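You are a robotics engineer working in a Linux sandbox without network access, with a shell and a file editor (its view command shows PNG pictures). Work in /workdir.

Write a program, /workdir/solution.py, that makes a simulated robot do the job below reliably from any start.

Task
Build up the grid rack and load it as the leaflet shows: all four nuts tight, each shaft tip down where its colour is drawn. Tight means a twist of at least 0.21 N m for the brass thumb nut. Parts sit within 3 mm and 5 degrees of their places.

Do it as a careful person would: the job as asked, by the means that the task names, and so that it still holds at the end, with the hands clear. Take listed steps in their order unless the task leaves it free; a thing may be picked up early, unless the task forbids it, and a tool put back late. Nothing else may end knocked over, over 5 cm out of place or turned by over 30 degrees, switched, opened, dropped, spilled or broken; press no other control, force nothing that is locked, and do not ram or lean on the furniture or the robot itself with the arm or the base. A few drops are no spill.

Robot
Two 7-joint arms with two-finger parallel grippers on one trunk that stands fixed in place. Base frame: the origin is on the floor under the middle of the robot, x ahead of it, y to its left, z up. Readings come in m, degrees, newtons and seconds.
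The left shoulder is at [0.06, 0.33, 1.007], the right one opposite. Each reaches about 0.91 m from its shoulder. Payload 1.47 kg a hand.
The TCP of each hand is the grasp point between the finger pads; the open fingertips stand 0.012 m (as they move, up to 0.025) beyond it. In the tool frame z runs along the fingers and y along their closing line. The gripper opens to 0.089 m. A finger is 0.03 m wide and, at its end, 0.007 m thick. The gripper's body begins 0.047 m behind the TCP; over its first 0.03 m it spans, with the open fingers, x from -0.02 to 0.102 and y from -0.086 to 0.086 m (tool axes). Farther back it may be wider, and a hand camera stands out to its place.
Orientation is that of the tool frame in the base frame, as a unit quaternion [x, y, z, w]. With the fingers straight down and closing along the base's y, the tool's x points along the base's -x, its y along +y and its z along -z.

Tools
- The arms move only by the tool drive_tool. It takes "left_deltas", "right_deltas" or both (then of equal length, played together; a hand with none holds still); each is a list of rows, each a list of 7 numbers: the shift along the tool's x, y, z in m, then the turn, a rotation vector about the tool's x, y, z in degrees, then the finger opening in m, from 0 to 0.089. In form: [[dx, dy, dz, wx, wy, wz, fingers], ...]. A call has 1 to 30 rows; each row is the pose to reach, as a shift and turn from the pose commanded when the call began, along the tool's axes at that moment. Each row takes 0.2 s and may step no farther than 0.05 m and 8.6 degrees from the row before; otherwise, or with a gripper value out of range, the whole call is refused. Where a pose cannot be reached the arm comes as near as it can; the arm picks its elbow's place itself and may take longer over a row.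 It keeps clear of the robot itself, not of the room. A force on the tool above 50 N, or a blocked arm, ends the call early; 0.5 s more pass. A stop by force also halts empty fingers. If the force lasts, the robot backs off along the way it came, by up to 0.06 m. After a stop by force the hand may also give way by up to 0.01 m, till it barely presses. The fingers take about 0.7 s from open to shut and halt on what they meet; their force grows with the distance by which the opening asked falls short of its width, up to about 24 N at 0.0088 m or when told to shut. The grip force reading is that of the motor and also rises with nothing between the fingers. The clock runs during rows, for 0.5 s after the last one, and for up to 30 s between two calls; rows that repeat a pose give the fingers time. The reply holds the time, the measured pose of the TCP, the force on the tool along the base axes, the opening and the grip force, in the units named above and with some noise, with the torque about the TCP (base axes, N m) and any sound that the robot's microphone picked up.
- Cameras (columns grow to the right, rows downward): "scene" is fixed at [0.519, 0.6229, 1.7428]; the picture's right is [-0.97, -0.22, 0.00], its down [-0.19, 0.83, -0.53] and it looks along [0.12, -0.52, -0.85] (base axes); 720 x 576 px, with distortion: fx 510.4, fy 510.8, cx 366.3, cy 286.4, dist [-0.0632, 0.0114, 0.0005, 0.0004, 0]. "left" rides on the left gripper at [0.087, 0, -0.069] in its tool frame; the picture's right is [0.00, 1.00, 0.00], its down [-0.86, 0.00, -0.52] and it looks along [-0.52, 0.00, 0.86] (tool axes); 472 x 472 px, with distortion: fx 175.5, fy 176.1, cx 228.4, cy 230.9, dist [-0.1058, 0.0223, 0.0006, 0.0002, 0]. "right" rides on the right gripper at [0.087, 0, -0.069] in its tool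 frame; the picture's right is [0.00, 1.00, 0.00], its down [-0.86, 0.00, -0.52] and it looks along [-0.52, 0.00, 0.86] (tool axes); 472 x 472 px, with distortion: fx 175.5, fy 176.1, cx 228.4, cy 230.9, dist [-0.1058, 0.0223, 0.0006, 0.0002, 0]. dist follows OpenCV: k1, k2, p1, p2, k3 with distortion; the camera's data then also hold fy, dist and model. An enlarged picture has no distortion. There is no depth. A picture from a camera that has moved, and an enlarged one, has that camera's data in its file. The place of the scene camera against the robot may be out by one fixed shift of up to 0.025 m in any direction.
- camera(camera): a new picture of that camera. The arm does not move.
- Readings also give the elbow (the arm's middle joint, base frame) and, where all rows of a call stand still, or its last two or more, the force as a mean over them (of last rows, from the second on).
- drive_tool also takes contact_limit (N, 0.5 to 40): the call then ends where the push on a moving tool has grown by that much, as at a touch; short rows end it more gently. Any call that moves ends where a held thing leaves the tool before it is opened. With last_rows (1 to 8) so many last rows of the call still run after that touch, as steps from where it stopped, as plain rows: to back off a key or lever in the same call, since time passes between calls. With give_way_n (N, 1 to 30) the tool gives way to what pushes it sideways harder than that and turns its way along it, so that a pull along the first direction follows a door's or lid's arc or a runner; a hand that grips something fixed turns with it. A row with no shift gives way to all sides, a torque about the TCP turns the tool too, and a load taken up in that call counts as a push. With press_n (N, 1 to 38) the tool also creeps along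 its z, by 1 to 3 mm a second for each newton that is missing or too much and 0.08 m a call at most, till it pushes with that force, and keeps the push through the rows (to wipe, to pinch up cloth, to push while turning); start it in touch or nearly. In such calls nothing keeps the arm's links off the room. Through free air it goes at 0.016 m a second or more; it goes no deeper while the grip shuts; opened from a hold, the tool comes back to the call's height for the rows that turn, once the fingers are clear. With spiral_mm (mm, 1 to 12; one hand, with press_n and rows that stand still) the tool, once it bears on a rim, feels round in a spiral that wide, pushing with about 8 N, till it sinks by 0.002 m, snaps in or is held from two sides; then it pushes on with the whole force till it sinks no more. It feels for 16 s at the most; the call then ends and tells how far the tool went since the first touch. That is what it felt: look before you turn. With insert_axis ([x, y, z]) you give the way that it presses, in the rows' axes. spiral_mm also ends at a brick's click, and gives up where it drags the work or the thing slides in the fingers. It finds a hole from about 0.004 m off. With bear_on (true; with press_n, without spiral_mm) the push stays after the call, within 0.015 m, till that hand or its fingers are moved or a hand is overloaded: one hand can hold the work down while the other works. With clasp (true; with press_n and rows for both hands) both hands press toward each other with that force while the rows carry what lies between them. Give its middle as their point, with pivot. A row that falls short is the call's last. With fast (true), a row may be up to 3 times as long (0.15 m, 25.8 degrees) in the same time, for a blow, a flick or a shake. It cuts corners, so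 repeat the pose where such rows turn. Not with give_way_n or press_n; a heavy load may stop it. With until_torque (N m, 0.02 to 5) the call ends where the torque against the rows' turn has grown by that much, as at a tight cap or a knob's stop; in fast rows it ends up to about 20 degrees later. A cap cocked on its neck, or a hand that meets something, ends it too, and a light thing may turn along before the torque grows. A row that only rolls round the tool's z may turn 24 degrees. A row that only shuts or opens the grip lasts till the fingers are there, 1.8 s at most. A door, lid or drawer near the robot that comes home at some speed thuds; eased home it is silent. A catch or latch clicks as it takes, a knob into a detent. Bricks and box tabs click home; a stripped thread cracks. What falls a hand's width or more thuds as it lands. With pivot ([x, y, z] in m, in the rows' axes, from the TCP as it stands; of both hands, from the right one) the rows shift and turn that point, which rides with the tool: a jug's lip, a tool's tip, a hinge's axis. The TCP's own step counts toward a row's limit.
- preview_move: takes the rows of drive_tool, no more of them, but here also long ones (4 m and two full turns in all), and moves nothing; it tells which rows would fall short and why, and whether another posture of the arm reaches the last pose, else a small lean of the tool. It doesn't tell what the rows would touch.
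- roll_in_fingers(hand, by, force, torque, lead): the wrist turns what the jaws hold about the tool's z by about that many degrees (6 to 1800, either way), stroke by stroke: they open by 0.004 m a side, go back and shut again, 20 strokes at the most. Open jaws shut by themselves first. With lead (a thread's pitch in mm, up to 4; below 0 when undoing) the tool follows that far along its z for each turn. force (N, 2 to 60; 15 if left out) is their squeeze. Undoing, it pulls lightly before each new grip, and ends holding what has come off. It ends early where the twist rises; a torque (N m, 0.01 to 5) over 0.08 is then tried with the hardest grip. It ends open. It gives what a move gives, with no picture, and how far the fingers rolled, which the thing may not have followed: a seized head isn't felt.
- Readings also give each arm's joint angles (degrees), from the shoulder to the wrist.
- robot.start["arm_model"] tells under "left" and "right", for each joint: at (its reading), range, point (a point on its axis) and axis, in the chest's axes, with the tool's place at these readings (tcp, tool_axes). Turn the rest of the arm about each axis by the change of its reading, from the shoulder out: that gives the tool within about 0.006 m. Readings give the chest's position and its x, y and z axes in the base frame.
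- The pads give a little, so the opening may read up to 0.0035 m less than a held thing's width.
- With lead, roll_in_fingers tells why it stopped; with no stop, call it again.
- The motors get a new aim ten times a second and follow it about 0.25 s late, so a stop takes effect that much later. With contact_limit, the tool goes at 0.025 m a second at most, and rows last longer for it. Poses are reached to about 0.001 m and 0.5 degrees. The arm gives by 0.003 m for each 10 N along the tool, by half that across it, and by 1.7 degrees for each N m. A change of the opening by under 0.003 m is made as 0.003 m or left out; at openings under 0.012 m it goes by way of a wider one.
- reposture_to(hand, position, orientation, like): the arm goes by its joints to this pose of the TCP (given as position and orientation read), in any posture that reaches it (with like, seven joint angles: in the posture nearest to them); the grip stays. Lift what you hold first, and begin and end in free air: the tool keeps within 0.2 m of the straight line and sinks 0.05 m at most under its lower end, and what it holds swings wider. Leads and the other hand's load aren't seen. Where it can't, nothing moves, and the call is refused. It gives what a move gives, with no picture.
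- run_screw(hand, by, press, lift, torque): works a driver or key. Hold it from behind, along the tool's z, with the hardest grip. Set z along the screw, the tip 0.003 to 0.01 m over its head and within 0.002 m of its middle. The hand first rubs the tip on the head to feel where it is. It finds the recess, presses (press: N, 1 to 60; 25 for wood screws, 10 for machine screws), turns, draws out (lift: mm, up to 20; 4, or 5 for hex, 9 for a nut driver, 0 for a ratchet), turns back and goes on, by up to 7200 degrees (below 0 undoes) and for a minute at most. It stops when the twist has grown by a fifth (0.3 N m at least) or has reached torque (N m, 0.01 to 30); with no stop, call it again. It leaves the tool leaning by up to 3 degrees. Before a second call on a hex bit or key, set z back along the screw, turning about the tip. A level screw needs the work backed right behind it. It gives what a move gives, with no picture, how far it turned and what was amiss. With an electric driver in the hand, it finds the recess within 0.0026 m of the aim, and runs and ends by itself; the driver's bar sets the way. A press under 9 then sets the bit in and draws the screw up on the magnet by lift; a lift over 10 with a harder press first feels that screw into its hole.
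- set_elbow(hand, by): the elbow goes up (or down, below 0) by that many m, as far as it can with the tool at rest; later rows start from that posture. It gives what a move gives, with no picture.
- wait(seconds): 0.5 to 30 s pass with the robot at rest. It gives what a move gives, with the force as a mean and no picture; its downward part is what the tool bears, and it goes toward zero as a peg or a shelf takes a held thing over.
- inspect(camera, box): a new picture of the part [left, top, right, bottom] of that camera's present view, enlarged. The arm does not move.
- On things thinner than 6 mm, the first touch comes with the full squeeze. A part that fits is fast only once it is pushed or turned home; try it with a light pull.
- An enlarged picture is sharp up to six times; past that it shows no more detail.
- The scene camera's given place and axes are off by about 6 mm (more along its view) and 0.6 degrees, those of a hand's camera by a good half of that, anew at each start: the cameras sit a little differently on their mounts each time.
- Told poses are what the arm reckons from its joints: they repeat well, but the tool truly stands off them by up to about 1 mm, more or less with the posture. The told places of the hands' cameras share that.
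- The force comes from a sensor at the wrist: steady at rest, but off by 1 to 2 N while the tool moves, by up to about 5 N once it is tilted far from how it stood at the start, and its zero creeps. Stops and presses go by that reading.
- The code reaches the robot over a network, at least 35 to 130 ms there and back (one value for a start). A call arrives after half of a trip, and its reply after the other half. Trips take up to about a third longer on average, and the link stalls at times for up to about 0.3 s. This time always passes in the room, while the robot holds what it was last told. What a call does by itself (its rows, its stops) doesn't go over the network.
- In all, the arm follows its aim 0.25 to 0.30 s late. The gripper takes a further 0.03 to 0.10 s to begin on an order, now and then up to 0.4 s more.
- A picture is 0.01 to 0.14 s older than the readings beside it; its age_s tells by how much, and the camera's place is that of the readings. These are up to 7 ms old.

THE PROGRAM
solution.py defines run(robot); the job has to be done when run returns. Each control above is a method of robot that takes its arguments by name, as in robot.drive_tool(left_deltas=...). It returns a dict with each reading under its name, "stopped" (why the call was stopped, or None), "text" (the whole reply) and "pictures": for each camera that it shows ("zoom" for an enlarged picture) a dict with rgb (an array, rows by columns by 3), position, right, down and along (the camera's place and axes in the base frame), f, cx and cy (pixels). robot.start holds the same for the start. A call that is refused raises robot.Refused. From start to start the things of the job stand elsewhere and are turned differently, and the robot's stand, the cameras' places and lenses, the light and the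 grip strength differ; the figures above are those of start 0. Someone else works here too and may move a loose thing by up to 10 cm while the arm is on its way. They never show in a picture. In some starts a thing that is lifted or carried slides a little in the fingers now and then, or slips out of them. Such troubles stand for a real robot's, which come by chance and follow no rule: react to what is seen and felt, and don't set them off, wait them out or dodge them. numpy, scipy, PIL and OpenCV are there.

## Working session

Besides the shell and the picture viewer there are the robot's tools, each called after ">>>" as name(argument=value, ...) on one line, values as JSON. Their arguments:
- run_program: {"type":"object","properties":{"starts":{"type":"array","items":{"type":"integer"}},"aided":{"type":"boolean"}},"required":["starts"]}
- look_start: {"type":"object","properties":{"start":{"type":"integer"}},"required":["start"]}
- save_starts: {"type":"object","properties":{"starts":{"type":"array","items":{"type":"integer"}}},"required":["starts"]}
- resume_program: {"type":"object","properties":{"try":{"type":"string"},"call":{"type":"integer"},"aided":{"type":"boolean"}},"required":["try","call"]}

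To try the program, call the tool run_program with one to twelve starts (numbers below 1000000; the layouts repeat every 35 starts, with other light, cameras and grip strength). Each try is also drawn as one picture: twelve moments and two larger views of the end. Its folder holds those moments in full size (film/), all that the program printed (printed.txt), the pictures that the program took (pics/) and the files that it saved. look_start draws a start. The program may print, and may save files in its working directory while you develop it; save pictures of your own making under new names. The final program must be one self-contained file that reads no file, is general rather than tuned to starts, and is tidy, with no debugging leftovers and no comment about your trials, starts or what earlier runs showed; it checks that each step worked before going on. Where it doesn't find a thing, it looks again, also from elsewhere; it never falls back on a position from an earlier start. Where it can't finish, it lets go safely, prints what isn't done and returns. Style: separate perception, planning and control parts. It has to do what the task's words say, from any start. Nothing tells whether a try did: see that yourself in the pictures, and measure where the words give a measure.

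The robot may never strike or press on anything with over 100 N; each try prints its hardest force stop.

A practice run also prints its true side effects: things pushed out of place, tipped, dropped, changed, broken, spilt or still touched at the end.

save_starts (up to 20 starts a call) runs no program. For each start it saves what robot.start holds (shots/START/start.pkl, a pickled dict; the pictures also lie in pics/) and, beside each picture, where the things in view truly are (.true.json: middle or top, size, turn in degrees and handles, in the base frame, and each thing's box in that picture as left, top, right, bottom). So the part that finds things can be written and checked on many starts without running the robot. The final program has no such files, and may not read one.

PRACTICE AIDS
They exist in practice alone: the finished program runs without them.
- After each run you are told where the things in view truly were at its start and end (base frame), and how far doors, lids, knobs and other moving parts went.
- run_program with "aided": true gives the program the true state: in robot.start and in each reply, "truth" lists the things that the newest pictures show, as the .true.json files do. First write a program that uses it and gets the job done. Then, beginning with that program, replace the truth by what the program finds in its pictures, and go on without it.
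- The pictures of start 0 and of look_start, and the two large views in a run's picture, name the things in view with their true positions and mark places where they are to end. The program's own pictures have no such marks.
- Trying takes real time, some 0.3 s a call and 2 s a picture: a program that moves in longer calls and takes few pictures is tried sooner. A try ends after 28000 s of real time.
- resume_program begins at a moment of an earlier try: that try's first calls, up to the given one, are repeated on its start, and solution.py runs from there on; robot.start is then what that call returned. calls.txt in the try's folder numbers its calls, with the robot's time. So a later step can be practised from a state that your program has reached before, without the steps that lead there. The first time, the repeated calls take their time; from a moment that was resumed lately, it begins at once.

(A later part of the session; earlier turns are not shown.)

```bash
cd /workdir; sed -n 1,330p src/b_see.py
```

```text
# ---------------------------------------------------------------------------
# Perception
# ---------------------------------------------------------------------------
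# Hue, its spread, the least and the most saturation, and the least brightness.
COLOURS = {"red": (355, 16, 0.5, 1, 0.13), "blue": (222, 20, 0.45, 1, 0.13), "orange": (23, 10, 0.55, 1, 0.13),
           "brass": (48, 13, 0.33, 1, 0.13), "steel": (0, 180, 0, 0.17, 0.3)}


def colour_mask(rgb, name):
    hue, spread, least, most, brightness = COLOURS[name]
    h, s, v = cv2.split(cv2.cvtColor(np.nan_to_num(rgb).astype(np.float32) / 255, cv2.COLOR_RGB2HSV))
    return (np.abs(wrapped(h - hue)) <= spread) & (s >= least) & (s <= most) & (v > brightness)


class View:
    """A picture with its camera's place and colour cast corrected, and the spheres that block its sight."""

    def __init__(self, picture, mount=np.zeros(6), cast=1.0, blockers=None):
        self.rgb = (picture["rgb"] / cast).astype(np.float32)
        axes = np.array([picture["right"], picture["down"], picture["along"]], float).T
        self.told = Pose(np.array(picture["position"], float), Rotation.from_matrix(axes).as_matrix())
        self.focal = np.array([picture["f"], picture.get("fy", picture["f"])], float)
        self.centre = np.array([picture["cx"], picture["cy"]], float) - 0.5
        self.lens = np.array(picture.get("dist", np.zeros(5)), float)
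        self.size = np.array(self.rgb.shape[1::-1])
        self.blockers = blockers
        self.pose = nudged(self.told, mount)

    def project(self, points):
        local = (points - self.pose.p) @ self.pose.R
        depth = np.maximum(local[..., 2], 1e-3)
        x, y = local[..., 0] / depth, local[..., 1] / depth
        k1, k2, p1, p2, k3 = self.lens
        r2 = np.minimum(x * x + y * y, 6.0)
        radial = 1 + r2 * (k1 + r2 * (k2 + r2 * k3))
        return np.stack([x * radial + 2 * p1 * x * y + p2 * (r2 + 2 * x * x),
                         y * radial + 2 * p2 * x * y + p1 * (r2 + 2 * y * y)], -1) * self.focal + self.centre

    def rays(self, pixels):
        flat = cv2.undistortPoints(((pixels - self.centre) / self.focal)[:, None], np.eye(3), self.lens)[:, 0]
        return np.column_stack([flat, np.ones(len(flat))]) @ self.pose.R.T

    def at_height(self, pixels, height):
        """Where the pixels' lines of sight meet level planes."""
        rays = self.rays(pixels)
        return self.pose.p + rays * ((height - self.pose.p[2]) / np.minimum(rays[:, 2], -1e-3))[:, None]

    def scale(self, points):
        """Pixels to the metre at these points."""
        return self.focal[0] / np.maximum((points - self.pose.p) @ self.pose.R[:, 2], 1e-3)

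    def shows(self, points):
        pixels = self.project(points)
        inside = ((pixels > 2) & (pixels < self.size - 3)).all(-1)
        sight, centres = points - self.pose.p, self.blockers[:, :3] - self.pose.p
        share = np.clip(sight @ centres.T / (sight ** 2).sum(1, keepdims=True), 0, 1)
        miss = np.linalg.norm(share[:, :, None] * sight[:, None] - centres, axis=2)
        return inside & (miss > self.blockers[:, 3]).all(1)

    def sample(self, pixels):
        pixels = pixels.astype(np.float32)
        return cv2.remap(self.rgb, pixels[..., 0], pixels[..., 1], cv2.INTER_LINEAR, borderValue=(np.nan,) * 3)

    def only(self, colour):
        """The same view with nothing in it but one colour."""
        view = copy.copy(self)
        view.rgb = cv2.GaussianBlur(np.dstack([colour_mask(self.rgb, colour)] * 3) * np.float32(255), (0, 0), 0.8)
        return view

    def within(self, frame):
        """The same view in the coordinates of another frame."""
        view = copy.copy(self)
        view.pose = compose(inverse(frame), self.pose)
        return view

    def colours(self, points):
        return self.sample(self.project(points)[None])

    def share_of(self, colour, points):
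        """Which part of the points that the view shows has this colour."""
        shown = self.shows(points)
        return colour_mask(self.colours(points), colour)[0][shown].sum() / max(1, shown.sum())

    def from_above(self, centre, half, step):
        """The level plane round centre, redrawn with x down the rows, and each cell's point."""
        x, y = (np.arange(-round(h / step), round(h / step) + 1) * step for h in half)
        points = centre + np.stack(np.meshgrid(x, y, [0.0], indexing="ij"), -1)[:, :, 0]
        return self.sample(self.project(points)), points


# An outline is an array of rows: a point of an edge, and the direction along that edge.
def ring(radius, centre=(0.0, 0.0), z=0.0, count=36):
    turn = np.arange(count) * 2 * np.pi / count
    outward = np.column_stack([np.cos(turn), np.sin(turn), np.zeros(count)])
    return np.hstack([outward * radius + [*centre, z], np.cross(UP, outward)])


def rectangle(half, centre=(0.0, 0.0), counts=(6, 6)):
    rows = []
    for sign in (-1, 1):
        rows += [[x * half[0], sign * half[1], 0, -sign, 0, 0] for x in np.linspace(-0.8, 0.8, counts[0])]
        rows += [[sign * half[0], y * half[1], 0, 0, sign, 0] for y in np.linspace(-0.8, 0.8, counts[1])]
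    return np.array(rows) + [*centre, 0, 0, 0, 0]


def hole(outline):
    return outline * [1, 1, 1, -1, -1, -1]


RACK_OUTLINE = np.vstack([rectangle(PLATE_HALF, counts=(20, 20))]
                         + [hole(rectangle([SQUARE_HALF] * 2, cell)) for cell in CELLS])
PLATE_OUTLINE = np.vstack([rectangle(PLATE_HALF, counts=(24, 24))] + [hole(ring(CELL_RADIUS, cell)) for cell in CELLS]
                          + [hole(ring(CORNER_HOLE_RADIUS, corner, count=16)) for corner in CORNERS])
STUD_OUTLINE = ring(STUD_TOP_RADIUS)
BORE_OUTLINE = ring(SPACER_BORE_RADIUS)
SPACER_OUTLINE = np.vstack([ring(SPACER_RADIUS - 0.0003), ring(SPACER_MOUTH_RADIUS)])
NUT_OUTLINE = np.vstack([ring(NUT_RADIUS - 0.0002), ring(NUT_BORE_RADIUS, count=24)])
CAP_OUTLINE = ring(HEAD_RADIUS, z=-0.003, count=60)
LYING_SPACER_OUTLINE = rectangle((SPACER_LENGTH / 2, SPACER_RADIUS), counts=(24, 6))
NEST_POINTS = rectangle(np.array(NEST_HALF) - 0.004, counts=(12, 12))[:, :3] - UP * NEST_DEPTH


def placed(pose, points):
    return pose.p + points[:, :3] @ pose.R.T


def edge_field(image):
    """Each cell's edge direction with its angle doubled; strong edges have length one."""
    dx, dy = (np.nan_to_num(cv2.Sobel(image, cv2.CV_32F, *order)) / 8 for order in ((0, 1), (1, 0)))
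    xx, yy, xy = (cv2.GaussianBlur(part.sum(2), (0, 0), 0.7) for part in (dx * dx, dy * dy, dx * dy))
    return np.dstack([xx - yy, 2 * xy]) / (xx + yy + 40)[..., None]


def matches(view, outline, centre, half, step, rises=(0.0,), yaws=(0.0,), least=0.3):
    """Upright poses near centre at which the view shows the outline, as (score, pose), best first."""
    reach = int(np.linalg.norm(outline[:, :2], axis=1).max() / step) + 2
    templates = []
    for yaw in yaws:
        cells = np.round(placed(upright([0, 0, 0], yaw), outline)[:, :2] / step).astype(int) + reach
        doubled = 2 * (np.arctan2(outline[:, 4], outline[:, 3]) + np.radians(yaw + 90))
        template = np.zeros((2 * reach + 1, 2 * reach + 1, 2), np.float32)
        np.add.at(template, tuple(cells.T), np.column_stack([np.cos(doubled), np.sin(doubled)]) / len(outline))
        templates.append(template)
    found = []
    for rise in rises:
        image, points = view.from_above(centre + UP * rise, np.array(half) + reach * step, step)
        field = edge_field(image)
        scores = np.array([cv2.matchTemplate(field, template, cv2.TM_CCORR) for template in templates])
        best = scores.max(0)
        peaks = (best > least) & (best == cv2.dilate(best, np.ones((reach, reach), np.uint8)))
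        found += [(best[i, j], upright(points[i + reach, j + reach], yaws[scores[:, i, j].argmax()]))
                  for i, j in zip(*np.nonzero(peaks))]
    return sorted(found, key=lambda match: -match[0])


Edges = namedtuple("Edges", "view points pixels normals sought")


def find_edges(view, outline, pose, reach):
    """The strongest edge within reach across each point of the outline that the view shows."""
    outline = outline[view.shows(placed(pose, outline))]
    if not len(outline):
        return Edges(view, outline[:, :3], np.zeros((0, 2)), np.zeros((0, 2)), 0)
    points = placed(pose, outline)
    pixels = view.project(points)
    tangents = view.project(points + outline[:, 3:] @ pose.R.T * 1e-4) - pixels
    normals = tangents[:, ::-1] * [1, -1] / (np.linalg.norm(tangents, axis=1, keepdims=True) + 1e-9)
    span = max(3.0, reach * np.median(view.scale(points)))
    offsets = np.linspace(-span, span, 2 * int(span * 1.5) + 1)
    profiles = view.sample(pixels[:, None] + normals[:, None] * offsets[:, None])
    slopes = cv2.GaussianBlur(profiles[:, 2:] - profiles[:, :-2], (7, 1), 1.2) / (offsets[2] - offsets[0])
    strength = np.nan_to_num(np.linalg.norm(slopes, axis=2))
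    peak = (np.sqrt(strength) * (1 - 0.4 * (offsets[1:-1] / span) ** 2)).argmax(1)
    top = strength[np.arange(len(peak)), peak]
    weight = np.maximum(0, strength - 0.6 * top[:, None]) * (np.abs(np.arange(len(offsets) - 2) - peak[:, None]) < 5)
    shift = weight @ offsets[1:-1] / (weight.sum(1) + 1e-9)
    good = (top > 3.0) & (peak > 0) & (peak < len(offsets) - 3)
    return Edges(view, outline[good, :3], (pixels + normals * shift[:, None])[good], normals[good], len(outline))


def edge_misses(edges, pose):
    """How far, in metres, the outline at this pose lies from the edges."""
    points = placed(pose, edges.points)
    return ((edges.view.project(points) - edges.pixels) * edges.normals).sum(1) / edges.view.scale(points)


def agreement(found, pose):
    """Which part of the points sought lies on an edge."""
    hits = sum((np.abs(edge_misses(edges, pose)) < 0.0003 + 0.7 / edges.view.scale(pose.p)).sum() for edges in found)
    return hits / max(20, sum(edges.sought for edges in found))


def fit(views, outline, guess, freedom, reach):
    """The pose at which the outline best lies on the views' edges, and how well it does.

    freedom holds how far each of the six coordinates may be off the guess (metres and
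    degrees in the thing's own axes). The outline may be a function of view and pose."""
    freedom = np.array([*freedom[:3], *np.radians(freedom[3:])])
    free = np.eye(6)[freedom > 0] * freedom
    change = np.zeros(len(free))
    for span in np.geomspace(reach, 0.0008, 5):
        pose = nudged(guess, change @ free)
        found = [find_edges(view, outline(view, pose) if callable(outline) else outline, pose, span) for view in views]

        def misses(trial):
            moved = nudged(guess, trial @ free)
            return np.concatenate([edge_misses(edges, moved) * 4 / span for edges in found] + [0.3 * trial])

        change = least_squares(misses, change, bounds=(-1, 1), loss="cauchy", xtol=1e-4, ftol=1e-4).x
    pose = nudged(guess, change @ free)
    return pose, agreement(found, pose)


def find_rack(view, centre, half, rise, yaws):
    """The rack's frame: the plate with square holes that has the orange base round it."""
    for _, pose in matches(view, RACK_OUTLINE, centre, half, 0.003, np.arange(-rise, rise + 0.001, 0.02), yaws)[:12]:
        if view.share_of("orange", placed(pose, NEST_POINTS)) > 0.2:
            pose, quality = fit([view], RACK_OUTLINE, pose, (0.02, 0.02, 0.04, 0, 0, 5), 0.006)
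            if quality > 0.5:
                return pose
    return None


def calibrate(views, rack):
    """One camera's mounting error and the rack's frame from views all round the rack."""
    change = np.zeros(10)
    spread = np.array([0.004] * 3 + [0.008] * 3 + [0.05] * 3 + [0.1])

    def apply(trial):
        for view in views:
            view.pose = nudged(view.told, trial[:6] * spread[:6])
        return nudged(rack, np.insert(trial[6:] * spread[6:], 3, [0, 0]))

    for span in (0.012, 0.008, 0.005, 0.003, 0.002, 0.0015):
        pose = apply(change)
        found = [find_edges(view, RACK_OUTLINE, pose, span) for view in views]

        def misses(trial):
            moved = apply(trial)
            return np.concatenate([edge_misses(edges, moved) * 4 / span for edges in found] + [0.5 * trial])

        change = least_squares(misses, change, loss="cauchy", xtol=1e-5, ftol=1e-5).x
    pose = apply(change)
    return change[:6] * spread[:6], pose, agreement(found, pose)


def colour_cast(views, rack):
    """How one camera tints what is grey, from the rack's lower plate."""
    spots = placed(rack, np.array([(x, y, 0.0) for x in (-0.07, 0.0, 0.07) for y in (-0.04, 0.04)]))
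    colours = np.vstack([view.colours(spots)[0] for view in views])
    return np.nanmedian(colours / (colours.mean(1, keepdims=True) + 1), axis=0)


def blobs(mask, least):
    """The pixels, as columns and rows, of each patch of a mask."""
    count, labels, stats, _ = cv2.connectedComponentsWithStats(mask.astype(np.uint8))
    return [np.argwhere(labels == k)[:, ::-1].astype(float) for k in range(1, count) if stats[k, 4] >= least]


def find_map(view):
    """The leaflet's view from above: the colours of its discs and their pixels, in the order of CELLS."""
    discs = [(colour, patch.mean(0), len(patch))
             for colour in SHAFTS for patch in blobs(colour_mask(view.rgb, colour), 5)]
    cells = np.array(CELLS)
    ends = np.array([(x, y * 0.15) for x in (-0.05, 0, 0.05) for y in (-1, 1)])
    gaps = (cells[:, None] + cells[None]).reshape(-1, 2) / 2
    gaps = gaps[np.linalg.norm(gaps[:, None] - cells, axis=2).min(1) > 0.03]
    for _, middle, area in discs:
        group = sorted((disc for disc in discs if 0.5 < disc[2] / area < 2), key=lambda disc: np.linalg.norm(disc[1] - middle))[:6]
        if len(group) < 6:
            continue
        sights = view.rays(np.array([disc[1] for disc in group]))
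        leftward = unit(np.cross(UP, sights.mean(0)))
        flat = (sights / np.linalg.norm(sights, axis=1, keepdims=True)) @ np.array([np.cross(unit(sights.mean(0)), leftward), leftward]).T
        flat -= flat.mean(0)
        lengthwise = np.linalg.svd(flat)[2][0]
        lengthwise *= np.sign(lengthwise[1])
        order = np.argsort(-flat @ [lengthwise[1], -lengthwise[0]]).reshape(2, 3)
        order = np.take_along_axis(order, np.argsort((flat @ lengthwise)[order], axis=1), 1).ravel()
        pixels = np.array([group[k][1] for k in order])
        warp = cv2.findHomography(cells, pixels)[0]
        if warp is None:
            continue
        at_cells, at_ends, at_gaps = (cv2.perspectiveTransform(spots[None], warp) for spots in (cells, ends, gaps))
        if (np.abs(at_cells - pixels).max() < 0.2 * np.sqrt(area) + 0.3
                and colour_mask(view.sample(at_ends), "orange").mean() > 0.6
                and not any(colour_mask(view.sample(at_gaps), colour).any() for colour in SHAFTS)):
            return [group[k][0] for k in order], pixels
    return None


def leaflet_frame(view, pixels, table):
    """The middle of the leaflet's board, with x up its slope and y to the left, from the map's discs."""
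    rises = np.array(CELLS)[:, 0] * MAP_SCALE * np.sin(np.radians(LEAFLET_SLANT))
    discs = view.at_height(pixels, table + MAP_HEIGHT + rises)
    yaw = heading(np.array(CELLS)[:, 1] @ (discs - discs.mean(0))) - 90
    chart = Pose(discs.mean(0), rotation(UP, yaw) @ rotation([0, 1, 0], -LEAFLET_SLANT))
    return Pose(at(chart, *LEAFLET_MIDDLE_FROM_MAP), chart.R)


def apart(parts):
    """The parts without those that take up the place of an earlier one."""
    def core(part):
        return at(part.pose, 0, 0, -part.kind.stretches[0][1] / 2)

    kept = []
    for part in parts:
        if all(other.kind != part.kind or np.linalg.norm(core(part) - core(other)) > 1.5 * part.kind.stretches[0][2]
               for other in kept):
            kept.append(part)
    return kept


def locate(view, outline, guess, within, rise=0.0):
    """A level, round face that lies within a distance of the guess, or None; rise is its play in height."""
    step = max(np.linalg.norm(outline[:, :2], axis=1).max() / 20, 1 / view.scale(guess))
    rises = np.linspace(-rise, rise, 2 * int(rise / 0.004) + 1) if rise > 0.004 else [0.0]
    found = matches(view, outline, guess, (within, within), step, rises, least=0.4)
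    if not found:
        return None
    return fit([view], outline, found[0][1], (within, within, rise, 0, 0, 0), max(2 * step, 0.001))[0].p


def find_top(view, kind, guess, within, rise=0.0, plugged=False):
    """The middle of an upright part's top face near the guess, or None; plugged if a stud stands out of it."""
    if kind.colour in SHAFTS:
        return locate(view.only(kind.colour), CAP_OUTLINE, guess, within, rise)
    outline = NUT_OUTLINE if kind == NUT else SPACER_OUTLINE
    top = locate(view, outline[:36] if plugged else outline, guess, within, rise)
    if top is None or (kind == NUT and view.share_of("brass", placed(upright(top, 0.0), ring(0.0095))) < 0.5):
```

```bash
cd /workdir; grep -n "^def \|^class \|^[A-Z_]* = " src/b_see.py src/c_plan.py | sed -n 1,220p; grep -n -A22 "^def plate_over_studs\|^def plate_pitch\|^def search_pattern\|^def head_hold\|^def within_reach\|^def standing" src/c_plan.py
```

```text
src/b_see.py:5:COLOURS = {"red": (355, 16, 0.5, 1, 0.13), "blue": (222, 20, 0.45, 1, 0.13), "orange": (23, 10, 0.55, 1, 0.13),
src/b_see.py:9:def colour_mask(rgb, name):
src/b_see.py:15:class View:
src/b_see.py:92:def ring(radius, centre=(0.0, 0.0), z=0.0, count=36):
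src/b_see.py:98:def rectangle(half, centre=(0.0, 0.0), counts=(6, 6)):
src/b_see.py:106:def hole(outline):
src/b_see.py:110:RACK_OUTLINE = np.vstack([rectangle(PLATE_HALF, counts=(20, 20))]
src/b_see.py:112:PLATE_OUTLINE = np.vstack([rectangle(PLATE_HALF, counts=(24, 24))] + [hole(ring(CELL_RADIUS, cell)) for cell in CELLS]
src/b_see.py:114:STUD_OUTLINE = ring(STUD_TOP_RADIUS)
src/b_see.py:115:BORE_OUTLINE = ring(SPACER_BORE_RADIUS)
src/b_see.py:116:SPACER_OUTLINE = np.vstack([ring(SPACER_RADIUS - 0.0003), ring(SPACER_MOUTH_RADIUS)])
src/b_see.py:117:NUT_OUTLINE = np.vstack([ring(NUT_RADIUS - 0.0002), ring(NUT_BORE_RADIUS, count=24)])
src/b_see.py:118:CAP_OUTLINE = ring(HEAD_RADIUS, z=-0.003, count=60)
src/b_see.py:119:LYING_SPACER_OUTLINE = rectangle((SPACER_LENGTH / 2, SPACER_RADIUS), counts=(24, 6))
src/b_see.py:120:NEST_POINTS = rectangle(np.array(NEST_HALF) - 0.004, counts=(12, 12))[:, :3] - UP * NEST_DEPTH
src/b_see.py:123:def placed(pose, points):
src/b_see.py:127:def edge_field(image):
src/b_see.py:134:def matches(view, outline, centre, half, step, rises=(0.0,), yaws=(0.0,), least=0.3):
src/b_see.py:159:def find_edges(view, outline, pose, reach):
src/b_see.py:181:def edge_misses(edges, pose):
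src/b_see.py:187:def agreement(found, pose):
src/b_see.py:193:def fit(views, outline, guess, freedom, reach):
src/b_see.py:214:def find_rack(view, centre, half, rise, yaws):
src/b_see.py:224:def calibrate(views, rack):
src/b_see.py:247:def colour_cast(views, rack):
src/b_see.py:254:def blobs(mask, least):
src/b_see.py:260:def find_map(view):
src/b_see.py:292:def leaflet_frame(view, pixels, table):
src/b_see.py:301:def apart(parts):
src/b_see.py:314:def locate(view, outline, guess, within, rise=0.0):
src/b_see.py:324:def find_top(view, kind, guess, within, rise=0.0, plugged=False):
src/b_see.py:335:def plate_outline(view, pose):
src/b_see.py:341:def fit_plate(view, guesses):
src/b_see.py:354:def find_plate(view, rack, centre, half, rises, slopes=((0, 0),)):
src/b_see.py:370:def find_spacers(view, centre, half):
src/b_see.py:381:def find_nuts(view, floor):
src/b_see.py:394:def sideways(view, pose):
src/b_see.py:401:def flanks(sight, radius, depths):
src/b_see.py:410:def arc(sight, radius, depth, span=1.0, count=15):
src/b_see.py:418:def head_outline(view, pose):
src/b_see.py:431:def stem_outline(kind, view, pose):
src/b_see.py:438:def bush_outline(kind):
src/b_see.py:467:def traced(views, kind):
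src/b_see.py:474:def likeness(view, part):
src/b_see.py:488:def refit(view, part):
src/b_see.py:501:def find_shafts(view, height):
src/b_see.py:527:def directions(count):
src/b_see.py:532:def sight_line(view, pixel, table):
src/b_see.py:537:def spacer_sightings(view, centre, radius, table):
src/b_see.py:554:def sightings(view, kind, centre, radius, table):
src/b_see.py:564:def edge_support(view, centre):
src/b_see.py:580:def best_fits(views, kind, seeds, freedom):
src/b_see.py:592:def leading(seeds, count):
src/b_see.py:596:def measure(views, kind, sighting, table):
src/b_see.py:618:def find_end_on(view, part, within):
src/b_see.py:627:def swung(part, tool, reach):
src/b_see.py:635:def best_slides(view, outline, poses, slides):
src/b_see.py:642:def find_held(view, part, tool, reach):
src/b_see.py:652:def find_swung(view, part, tool):
src/c_plan.py:4:def tool_axes(yaw, tilt):
src/c_plan.py:10:def tool_at(point, yaw, tilt, in_tool=(0.0, 0.0, 0.0)):
src/c_plan.py:16:def fingertip(opening):
src/c_plan.py:21:def finger_spheres(opening):
src/c_plan.py:28:def hand_spheres(opening):
src/c_plan.py:42:def pad_corners(opening, outward=FINGER_THICKNESS):
src/c_plan.py:47:def part_spheres(part):
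src/c_plan.py:58:def skin(part):
src/c_plan.py:68:def slab(frame, half, bottom, top):
src/c_plan.py:72:def part_solids(part):
src/c_plan.py:78:def depth_outside(points, solid):
src/c_plan.py:87:def clearance(centres, radii, solids, enough=0.06):
src/c_plan.py:104:def gaps(many, spheres, solids, enough=0.06):
src/c_plan.py:110:FOREARM = [(0.0, -0.035, 0.047), (0.0, 0.052, 0.046), (0.055, 0.055, 0.042), (0.11, 0.035, 0.044),
src/c_plan.py:114:class ArmModel:
src/c_plan.py:266:class Bench:
src/c_plan.py:370:EASY_REACH = 0.016
src/c_plan.py:373:def within_reach(model, pose, spare=EASY_REACH):
src/c_plan.py:380:def rising(model, pose, height, slant=UP):
src/c_plan.py:387:def squeeze(way, spheres, solids):
src/c_plan.py:393:def escape(model, pose, spheres, bench):
src/c_plan.py:405:def viewpoint(model, target, swing, slant, distance, bench):
src/c_plan.py:418:def clear_route(model, joints, start, goal, spheres, bench):
src/c_plan.py:436:ROUTE_STEP = 0.015
src/c_plan.py:437:ROUTE_MARGIN = 0.012
src/c_plan.py:440:def lowest_heights(spots, axes, spheres, bench):
src/c_plan.py:453:def hazard(kind, points, bench):
src/c_plan.py:469:def low_route(model, start, goal, kind, spheres, bench):
src/c_plan.py:495:def withdrawn(pose, distance):
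src/c_plan.py:500:def standing(held, point, yaw):
src/c_plan.py:506:def stud_stations(model, held, stud, length, depth):
src/c_plan.py:522:def facing(tool):
src/c_plan.py:527:def room(model, many, opening, bench):
src/c_plan.py:534:def ease(model, many):
src/c_plan.py:548:LEAST_SPACE = 0.0025
src/c_plan.py:549:ROLLS = np.array([rotation(UP, roll) for roll in range(0, 360, 10)])
src/c_plan.py:552:def holds(kind, width, opening, rows):
src/c_plan.py:559:NUT_OPENING = 0.037
src/c_plan.py:560:NUT_PAD_HEIGHT = 0.003
src/c_plan.py:563:def nut_pads(tilt):
src/c_plan.py:571:SPACER_OPENING = 0.045
src/c_plan.py:572:HEAD_OPENING = 0.056
src/c_plan.py:573:PAD_ENDS = [(x, 0.0, 0.0185) for x in (-0.008, 0.0, 0.008)]
src/c_plan.py:575:SPACER_HOLDS = holds(SPACER, 2 * SPACER_RADIUS, SPACER_OPENING, [(0.014, 51.6, (0, 0, 0), 0.0)])
src/c_plan.py:576:NUT_HOLDS = holds(NUT, 2 * NUT_RADIUS, NUT_OPENING,
src/c_plan.py:578:HEAD_HOLDS = holds(SHAFTS["red"], 2 * HEAD_RADIUS, HEAD_OPENING, [(0.014, tilt, (0, 0, 0), -tilt / 5) for tilt in (50, 55, 60)])
src/c_plan.py:579:BODY_HOLDS = holds(SHAFTS["red"], 2 * BODY_RADIUS, 0.048,
src/c_plan.py:581:ANY_SPACER_HOLDS = holds(SPACER, 2 * SPACER_RADIUS, 0.036,
src/c_plan.py:584:ANY_NUT_HOLDS = holds(NUT, 2 * NUT_RADIUS, NUT_OPENING,
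src/c_plan.py:586:UPTURNED_NUT_HOLDS = holds(NUT, 2 * NUT_RADIUS, NUT_OPENING, [(0.002, 180 + tilt, nut_pads(tilt), 0.0) for tilt in range(-30, 76, 5)])
src/c_plan.py:587:SHAFT_TILTS = (-90, -75, -60, -45, -35, 90, 105, 120, 135)
src/c_plan.py:588:ANY_BODY_HOLDS = holds(SHAFTS["red"], 2 * BODY_RADIUS, 0.042,
src/c_plan.py:592:TOWING_HOLDS = [holds(SHAFTS["red"], width, width + 0.01,
src/c_plan.py:597:def grips(model, part, choice, bench, each=5):
src/c_plan.py:621:def free_grips(models, part, choice, bench):
src/c_plan.py:627:def any_holds(part):
src/c_plan.py:636:def grip_space(models, part, bench):
src/c_plan.py:646:def rests(part):
src/c_plan.py:653:def set_down(model, part, held, opening, bench):
src/c_plan.py:686:def transfers(models, part, bench):
src/c_plan.py:699:DRAG_AXES = np.array([tool_axes(swing, tilt) @ rotation(UP, roll) for swing in range(-80, 81, 10)
src/c_plan.py:701:DRAG_STEP = 0.005
src/c_plan.py:702:LEAST_DRAG_STEPS = 3
src/c_plan.py:704:STUD_BERTH = 0.0025
src/c_plan.py:707:def roomy_places(models, part, bench):
src/c_plan.py:723:def tip_poses(model, point, opening, bench):
src/c_plan.py:735:def bite(many, way):
src/c_plan.py:741:def sweeps(model, starts, opening, way, length, bench, least):
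src/c_plan.py:752:def behind(touches, opening, part, way):
src/c_plan.py:762:def drag_gains(models, part, bench):
src/c_plan.py:777:def touches(model, part, bench):
src/c_plan.py:790:def drags(models, part, bench, least):
src/c_plan.py:818:HOVER = 0.035
src/c_plan.py:821:class Stroke(namedtuple("Stroke", "foot yaw tilt half")):
src/c_plan.py:834:def turning_stroke(model, foot, bench):
src/c_plan.py:846:PLATE_OPENING = 0.0756
src/c_plan.py:847:PLATE_WIDTH = 0.050
src/c_plan.py:850:def plate_hold(lean, tilt, depth):
src/c_plan.py:856:def plate_over_studs(rack, pitch):
src/c_plan.py:860:def plate_grip(model, plate, hold, bench):
src/c_plan.py:871:def fitting_grip(model, plate, bench):
src/c_plan.py:883:def shifting_grips(model, plate, bench):
src/c_plan.py:891:def plate_pitch(model, held, rack):
src/c_plan.py:896:def head_hold(model, seat):
src/c_plan.py:903:def side_post(model, bench):
src/c_plan.py:909:HANDOVER_ANGLE = 125
src/c_plan.py:912:def handover(giver, taker, held, wanted, bench):
src/c_plan.py:928:def search_pattern(yaw, step, rings):
373:def within_reach(model, pose, spare=EASY_REACH):
374-    """A pose drawn toward the shoulder till the arm has this much reach to spare."""
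375-    for _ in range(4):
376-        pose = shifted(pose, min(0.0, model.spare_reach(pose) - spare) * level(model.bearing(pose.p)))
377-    return pose
378-
379-
380-def rising(model, pose, height, slant=UP):
381-    """A way from a pose up to a height, at first as straight as the arm's reach allows."""
382-    rises = np.linspace(0, height - pose.p[2], int(max(0.0, height - pose.p[2]) / 0.035 + 1.9))[1:]
383-    spares = np.minimum(EASY_REACH, max(0.002, model.spare_reach(pose)) + 0.15 * np.maximum(0.0, rises - 0.1))
384-    return [pose] + [within_reach(model, shifted(pose, slant * rise), spare) for rise, spare in zip(rises, spares)]
385-
386-
387-def squeeze(way, spheres, solids):
388-    """How much closer than it has to the tool comes to anything along a way."""
389-    gap = gaps(stacked([way[0], *along(way, 0.008, 3.0)]), spheres, solids)
390-    return max(0.0, min(0.006, gap[0] - 0.001, gap[-1] - 0.001) - gap.min())
391-
392-
393-def escape(model, pose, spheres, bench):
394-    """The direction in which the tool best rises from a pose: straight up, or slanting where that is too tight."""
395-    best, least = UP, np.inf
--
500:def standing(held, point, yaw):
501-    """The tool pose, heading yaw, that stands a held part upright with its top at a point."""
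502-    axes = rotation(UP, yaw - 90 - heading(held.R[1])) @ held.R.T
503-    return Pose(point - axes @ held.p, axes)
504-
505-
506-def stud_stations(model, held, stud, length, depth):
507-    """Tool poses for a held part of this length: beside a stud's top, over it, and lowered by depth.
508-
509-    The hand faces the stud aslant where the arm's joints would else line up."""
510-    def over(yaw):
511-        return standing(held, stud + UP * (length + 0.005), yaw)
512-
513-    def agility(yaw):
514-        joints = model.postures(over(yaw))
515-        usual = joints[(np.abs(joints[:, 2]) < 45) & (np.abs(joints[:, 4]) < 130)]
516-        return min(model.agility(usual).min(), 0.018) if len(usual) and model.spare_reach(over(yaw)) > 0.02 else 0.0
517-
518-    yaw = max(model.bearing(stud) + np.array([0, 35 * np.sign(model.shoulder[1])]), key=agility)
519-    return [shifted(over(yaw), UP * 0.012 - level(yaw) * 0.03), over(yaw), shifted(over(yaw), -UP * depth)]
520-
521-
522-def facing(tool):
--
856:def plate_over_studs(rack, pitch):
857-    return Pose(at(rack, 0, 0, STUD_HEIGHT + 0.008 + pitch * 0.0013), rack.R @ rotation([0, 1, 0], -pitch))
858-
859-
860-def plate_grip(model, plate, hold, bench):
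861-    """The grip on the grid plate by a hold, with the room that it leaves under the holes."""
862-    frame = plate.pose if plate.pose.R[:, 0] @ level(45) > 0 else Pose(plate.pose.p, plate.pose.R @ rotation(UP, 180))
863-    pose = compose(frame, hold)
864-    way = stacked([pose, withdrawn(pose, 0.04)])
865-    space = min(room(model, way, opening, bench.without(plate)).min() for opening in (PLATE_OPENING, PLATE_WIDTH))
866-    if (placed(pose, pad_corners(PLATE_WIDTH))[:, 2] < bench.table - 0.001).any():
867-        space = -1.0
868-    return Grip(model.side, pose, among(way, 1), inverse(hold), PLATE_WIDTH, PLATE_OPENING, space, 0.0)
869-
870-
871-def fitting_grip(model, plate, bench):
872-    """The deep grip on the grid plate that leans forward as far as it takes to get over the studs; or None."""
873-    for depth in (0.023, 0.019):
874-        options = [plate_hold(lean, 15 - lean / 2, depth) for lean in range(21)]
875-        hold = next((hold for lean, hold in enumerate(options) if model.spare_reach(
876-            compose(plate_over_studs(bench.rack, np.clip(lean - 5, 0, 4)), hold)) > 0.008), options[-1])
877-        grip = plate_grip(model, plate, hold, bench)
878-        if grip.space > LEAST_SPACE:
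--
891:def plate_pitch(model, held, rack):
892-    """How far the held grid plate has to be pitched for the arm to get it over the studs."""
893-    return next((pitch for pitch in range(4) if model.spare_reach(compose(plate_over_studs(rack, pitch), inverse(held))) > 0.008), 4)
894-
895-
896:def head_hold(model, seat):
897-    """A shaft's frame in the tool's, for the steepest hold on its head with which the arm gets it over a seat."""
898-    options = [inverse(among(HEAD_HOLDS.poses, k)) for k in range(len(HEAD_HOLDS.merits))]
899-    return next((held for held in options
900-                 if model.spare_reach(standing(held, seat + UP * 0.16, model.bearing(seat))) > 0.02), options[-1])
901-
902-
903-def side_post(model, bench):
904-    """The tool pose from which an arm's camera sees the side of a part that hangs over the rack."""
905-    aside = np.sign(model.shoulder[1])
906-    return tool_at(bench.at(-0.07, aside * 0.3, 0.17), heading(bench.rack.R[:, 0]) - aside * 70, 80)
907-
908-
909-HANDOVER_ANGLE = 125
910-
911-
912-def handover(giver, taker, held, wanted, bench):
913-    """The giver's pose at which a shaft changes hands: low, and far from the table's edge.
914-
915-    held and wanted are the shaft's frame in the giver's and in the taker's tool frame."""
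916-    solids = bench.solids()
917-    spheres = np.vstack([hand_spheres(0.06), part_spheres(Part(SHAFTS["red"], held))])
918-    for height, x, y, yaw in itertools.product(np.arange(0.225, 0.4, 0.02), (0.0, -0.04, -0.08, -0.12), (-0.2, -0.1, 0.0), (75, 90)):
--
928:def search_pattern(yaw, step, rings):
929-    """Level shifts by which to feel for a hole: rings round the aim, each beginning along the heading yaw."""
930-    shifts = [np.zeros(3)]
931-    for k in range(1, rings + 1):
932-        shifts += [level(yaw + turn) * step * k for turn in sorted(np.arange(0, 360, 60 / k), key=lambda turn: abs(wrapped(turn, 180)))]
933-    return shifts
934-
```

```bash
cd /workdir; cat dev/lg.py; ls -d runs/038_*; sed -n 335,368p src/b_see.py; sed -n 394,430p src/b_see.py; sed -n 846,858p src/c_plan.py; for r in runs/038_*; do echo $r $(grep -n "== install \[grid\|== install \[nut" $r/log.txt | head -3 | cut -c1-50); done
```

```text
# lg.py RUN lo hi : compact log
import sys,re
run=sys.argv[1]; lo,hi=int(sys.argv[2]),int(sys.argv[3]); W=int(sys.argv[4]) if len(sys.argv)>4 else 150; n=0
for l in open(f'/workdir/runs/{run}/log.txt'):
    m=re.match(r'#(\d+) ',l)
    if m: n=int(m[1])
    if not lo<=n<=hi or re.match(r'#\d+ (inspect|camera)',l): continue
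    m=re.match(r"#(\d+) t(\d+) (\w+) (\{.*?\}) p\[(.*?)\] q\[(.*?)\] F\[(.*?)\] T\[(.*?)\] w(\S+) g(\S+) ?(.*)",l)
    if m:
        o=re.sub(r"[{}' ]|_deltas|eft|ight|ontact_limit",'',m[4]); p=','.join('%.1f'%(float(x)*1e3) for x in m[5].split(','))
        l='%s %s %s p%s F%s w%.0f %s'%(m[1],'' if m[3]=='drive_tool' else m[3][:6],o,p,m[7].replace(' ',''),float(m[9])*1e3,m[11].replace('stopped early: ','')[:45])
    print(l.strip().replace(', ',',')[:W])
runs/038_start23
runs/038_start24
runs/038_start25
runs/038_start26
runs/038_start27
runs/038_start28
runs/038_start29
runs/038_start30
runs/038_start31
runs/038_start32
runs/038_start33
runs/038_start34
def plate_outline(view, pose):
    """The grid plate's edges without those whose wall faces the camera and so shows a second edge."""
    toward = (view.pose.p - pose.p) @ pose.R - PLATE_OUTLINE[:, :3]
    return PLATE_OUTLINE[(toward * np.cross(PLATE_OUTLINE[:, 3:], UP)).sum(1) < 0.08 * toward[:, 2]]


def fit_plate(view, guesses):
    """The frame of the grid plate's top face near the first of the guesses that leads to it, or None."""
    best, least = None, 0.5
    for pose in guesses:
        for _ in range(2):
            pose, quality = fit([view], plate_outline, pose, (0.015, 0.015, 0.025, 10, 10, 6), 0.008)
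            if quality > 0.6:
                return pose
        if quality > least:
            best, least = pose, quality
    return best


def find_plate(view, rack, centre, half, rises, slopes=((0, 0),)):
    """The frame of the grid plate's top face, in planes that slope by these angles about x and y; or None.

    The rack's lower plate has the same border and is passed over."""
    def is_other(pose):
        return pose is not None and np.linalg.norm(pose.p - rack.p) > 0.035

    for about_x, about_y in slopes:
        plane = Pose(centre, rotation([1, 0, 0], about_x) @ rotation([0, 1, 0], about_y))
        found = matches(view.within(plane), PLATE_OUTLINE, np.zeros(3), half, 0.004, rises, np.arange(-90, 90, 4))
        pose = fit_plate(view, list(filter(is_other, (compose(plane, pose) for _, pose in found)))[:2])
        if is_other(pose):
            return pose
    return None

def sideways(view, pose):
    """In a round part's frame: the camera's place, and unit vectors square to the axis toward it and aside."""
    eye = (view.pose.p - pose.p) @ pose.R
    toward = unit(eye * [1, 1, 0] + [1e-9, 0, 0])
    return eye, toward, np.array([-toward[1], toward[0], 0.0])


def flanks(sight, radius, depths):
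    """The two straight borders of a round stretch."""
    eye, toward, aside = sight
    near = min(0.9, radius / (eye @ toward + 1e-9))
    points = radius * (toward * near + np.outer([-1, 1], aside) * np.sqrt(1 - near ** 2))
    points = (points - np.multiply.outer(depths, [UP, UP])).reshape(-1, 3)
    return np.hstack([points, np.tile(UP, (len(points), 1))])


def arc(sight, radius, depth, span=1.0, count=15):
    """The part of a rim that lies on the camera's side, or with a radius below zero on the far side."""
    _, toward, aside = sight
    turn = np.linspace(-span, span, count)[:, None]
    return np.hstack([(toward * np.cos(turn) + aside * np.sin(turn)) * radius - UP * depth,
                      aside * np.cos(turn) - toward * np.sin(turn)])


def head_outline(view, pose):
    """The borders of the colour on a shaft's cap and band."""
    sight = eye, toward, _ = sideways(view, pose)
    radius = SHAFT_BAND[2]
    rows = [flanks(sight, radius, (0.003, 0.005)), arc(sight, radius, SHAFT_CAP[1])]
    if eye[2] > 0.6 * eye @ toward:
        rows.append(arc(sight, -radius, 0.003, 1.3))
    if abs(eye[2]) < 2 * eye @ toward:
        rows += [flanks(sight, radius, np.linspace(*SHAFT_BAND[:2], 7)[1:-1]),
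                 arc(sight, radius, SHAFT_BAND[0]), arc(sight, radius, SHAFT_BAND[1])]
    return np.vstack(rows)


PLATE_OPENING = 0.0756
PLATE_WIDTH = 0.050


def plate_hold(lean, tilt, depth):
    """The tool's pose in the plate's frame, with one finger this deep in each of the middle holes."""
    axes = rotation([0, 1, 0], -lean) @ tool_axes(-90, tilt)
    return Pose(axes[:, 2] * (-depth - (pad_corners(PLATE_WIDTH) @ axes[2]).min()) / axes[2, 2], axes)


def plate_over_studs(rack, pitch):
    return Pose(at(rack, 0, 0, STUD_HEIGHT + 0.008 + pitch * 0.0013), rack.R @ rotation([0, 1, 0], -pitch))

runs/038_start23 188:== install [grid plate [0 0 0.109] method] 231:== install [nut [0.074 -0.119 0.124] method] 392:== install [nut [0.074 0.119 0.124] method]
runs/038_start24 313:== install [grid plate [0 0 0.109] method] 352:== install [nut [0.074 -0.119 0.124] method] 500:== install [nut [0.074 0.119 0.124] method]
runs/038_start25 185:== install [grid plate [0 0 0.109] method] 228:== install [nut [0.074 -0.119 0.124] method] 394:== install [nut [0.074 0.119 0.124] method]
runs/038_start26 175:== install [grid plate [0 0 0.109] method] 225:== install [grid plate [0 0 0.109] method] 232:== install [grid plate [0 0 0.109] method]
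runs/038_start27 183:== install [grid plate [0 0 0.109] method] 227:== install [nut [0.074 -0.119 0.124] method] 380:== install [nut [0.074 0.119 0.124] method]
runs/038_start28 200:== install [grid plate [0 0 0.109] method] 243:== install [nut [0.074 -0.119 0.124] method] 402:== install [nut [0.074 0.119 0.124] method]
runs/038_start29 181:== install [grid plate [0 0 0.109] method] 231:== install [nut [0.074 -0.119 0.124] method] 372:== install [nut [0.074 0.119 0.124] method]
runs/038_start30 181:== install [grid plate [0 0 0.109] method] 224:== install [nut [0.074 -0.119 0.124] method] 367:== install [nut [0.074 0.119 0.124] method]
runs/038_start31 179:== install [grid plate [0 0 0.109] method] 225:== install [nut [0.074 -0.119 0.124] method] 395:== install [nut [0.074 0.119 0.124] method]
runs/038_start32 193:== install [grid plate [0 0 0.109] method] 235:== install [nut [0.074 -0.119 0.124] method] 391:== install [nut [0.074 0.119 0.124] method]
runs/038_start33 233:== install [grid plate [0 0 0.109] method] 290:== install [nut [0.074 -0.119 0.124] method] 443:== install [nut [0.074 0.119 0.124] method]
runs/038_start34 181:== install [grid plate [0 0 0.109] method] 224:== install [nut [0.074 -0.119 0.124] method] 398:== install [nut [0.074 0.119 0.124] method]
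```

```bash
cd /workdir; grep -h "TW\|NIP" runs/038_start2[3-6]*/log.txt | cut -c1-170 | head -60; cat dev/dbg.py
```

```text
TW 35 30 [0.02 0.01] [26, 22, 21, 4, 13, 25, 31, 27, 19, 14, 12, 26, 30, 26, 18, 13, 21]
NIP
TW 45 30 [0.03 0.02] [25, 37, 44]
TW 65 0 [0.03 0.03] [16, 12, 19, 25, 17, 22, 19, 14, 9, 15, 21, 23, 18, 13, 17, 25, 32, 22, 18, 14, 1, 20, 25, 18, 16, 14, 20, 28, 22, 20, 17, 8]
NIP
TW 65 0 [0.01 0.01] [15, 20, 26, 25, 18, 16, 19, 24, 29, 21, 14, 13, 12, 22, 22, 23, 16, 12, 22, 22, 26, 17, 18, 12, 12, 24, 26, 22, 14, 19, 30, 29]
NIP
TW 35 40 [-0.01  0.04] [12, 7, 23, 31, 39, 28, 15, 20, 10, 20, 26, 27, 17, 20, 24, 32]
TW 35 40 [ 0.   -0.01] [25, 30, 27, 21, 16, 11, 19, 21, 16, 11, 2, 24, 35, 33]
TW 55 10 [-0.02 -0.01] [16, 27, 26, 21, 17, 11, 14, 18, 23, 19, 13, 8, 17, 22, 17, 28, 23, 19, 13, 19, 22, 26, 21, 19, 12, 23, 13]
NIP
TW 65 0 [0.02 0.03] [15, 14, 23, 21, 22, 14, 15, 8, 11, 16, 23, 15, 13, 17, 25, 29, 18, 20, 13, 7, 16, 27, 22, 19, 15, 9, 25, 25, 23, 14, 12, 12]
NIP
TW 35 30 [ 0.   -0.02] [28, 26, 24, 10, 6, 3, 16, 29, 15, 15, 7, 5, 29, 29, 24, 6, 5]
TW 35 30 [ 0.   -0.02] [17, 29, 24, 14, 10, 7, 11, 16, 23, 18, 13, 9, 28, 28, 19, 16, 15]
NIP
TW 50 20 [ 0.05 -0.  ] [10, 12, 17, 24, 21, 16, 9, 20, 25, 21, 19, 16, 8, 15, 19, 24, 19, 7, 13, 24, 30, 26, 21, 11]
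NIP
TW 65 0 [ 0. -0.] [13, 17, 14, 14, 19, 24, 31, 25, 18, 13, 7, 17, 29, 22, 15, 14, 20, 24, 27, 20, 19, 3, 13, 21, 26, 21, 17, 12, 14, 26, 27, 20]
NIP
TW 65 0 [0.02 0.02] [29, 33, 21, 21, 16, 10, 17, 20, 22, 21, 14, 17, 26, 30, 23, 18, 15, 11, 21, 21, 13, 14, 16, 22, 24, 28, 25, 18, 12, 14, 26, 28]
NIP
import time, pickle
from PIL import Image
np.set_printoptions(precision=4, suppress=True, linewidth=200)
LOGF=open('log.txt','w')
def dbg(*a): print(*a,file=LOGF,flush=True)
CAP=[2200]
class Log:
    STD=('time_s','left_position','left_orientation','left_ft_','left_opening','left_grasp','left_joint ','left_elbow','right_position','right_orientation','right_ft_','right_opening','right_grasp','right_joint ','right_elbow','chest ','left joints allow','right joints allow','left_mean','right_mean')
    def __init__(s,r): s.r=r; s.start=r.start; s.Refused=r.Refused; s.n=0; s.f=LOGF
    def __getattr__(s,k):
        f=getattr(s.r,k)
        def g(**kw):
            s.n+=1
            if s.n>CAP[0]: raise RuntimeError('call cap')
            r=f(**kw); x=[l.replace('the force on the tool changed by as much as was asked; the commanded pose now lies on the row\'s line, as far along as the tool got','CONTACT') for l in r['text'].split('\n') if not l.startswith(s.STD)]
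            if k in('inspect','camera'): s.f.write('#%d %s %s\n'%(s.n,k,kw)); return r
            o={a:(len(b) if a.endswith('deltas') else b) for a,b in kw.items() if a not in('position','orientation','like')}
            sd='left' if ('left_deltas' in kw or kw.get('hand')=='left') else 'right' if k!='wait' else getattr(s,'sd','left'); s.sd=sd
            if 'time_s' in r: s.f.write('#%d t%.0f %s %s p%s q%s F%s T%s w%s g%s %s\n'%(s.n,r['time_s'],k,o,r[sd+'_position'],[round(a) for a in r[sd+'_joint angles']],r[sd+'_ft_force'],r[sd+'_ft_torque'],r[sd+'_opening'],r[sd+'_grasp_force'],' | '.join(x))); s.f.flush()
            return r
        return g
def show(h,tag=''):
    dbg(tag,h.side[0],'t',h.link.readings['time_s'],'p',h.pose.p,'q',h.joints.round().astype(int),'F',h.reading('ft_force'),'T',h.reading('ft_torque'),'w',h.opening)
def shot(link,cam,name,box=None):
    p=link.robot.inspect(camera=cam,box=[int(b) for b in box])['pictures']['zoom'] if box is not None else link.robot.camera(camera=cam)['pictures'][cam]
    Image.fromarray(p['rgb']).save(name+'.png'); pickle.dump(p,open(name+'.pkl','wb')); return p
def tru(link,name,cam='scene'):
    return [t for t in link.robot.camera(camera=cam)['truth'] if name in t['name']]
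def enter(h,path,boxes):
    q,c=h.model.best_posture(path,boxes,h.joints); dbg('  enter',h.side,None if q is None else q.round(),round(c,1))
    try: h.reposture(path[0],q)
    except Failure as e:
        dbg('   refused',e); h.move(path[0]); show(h,'cart')
        try: h.reposture(path[0],q)
        except Failure as e: dbg('   refused again',e)
```

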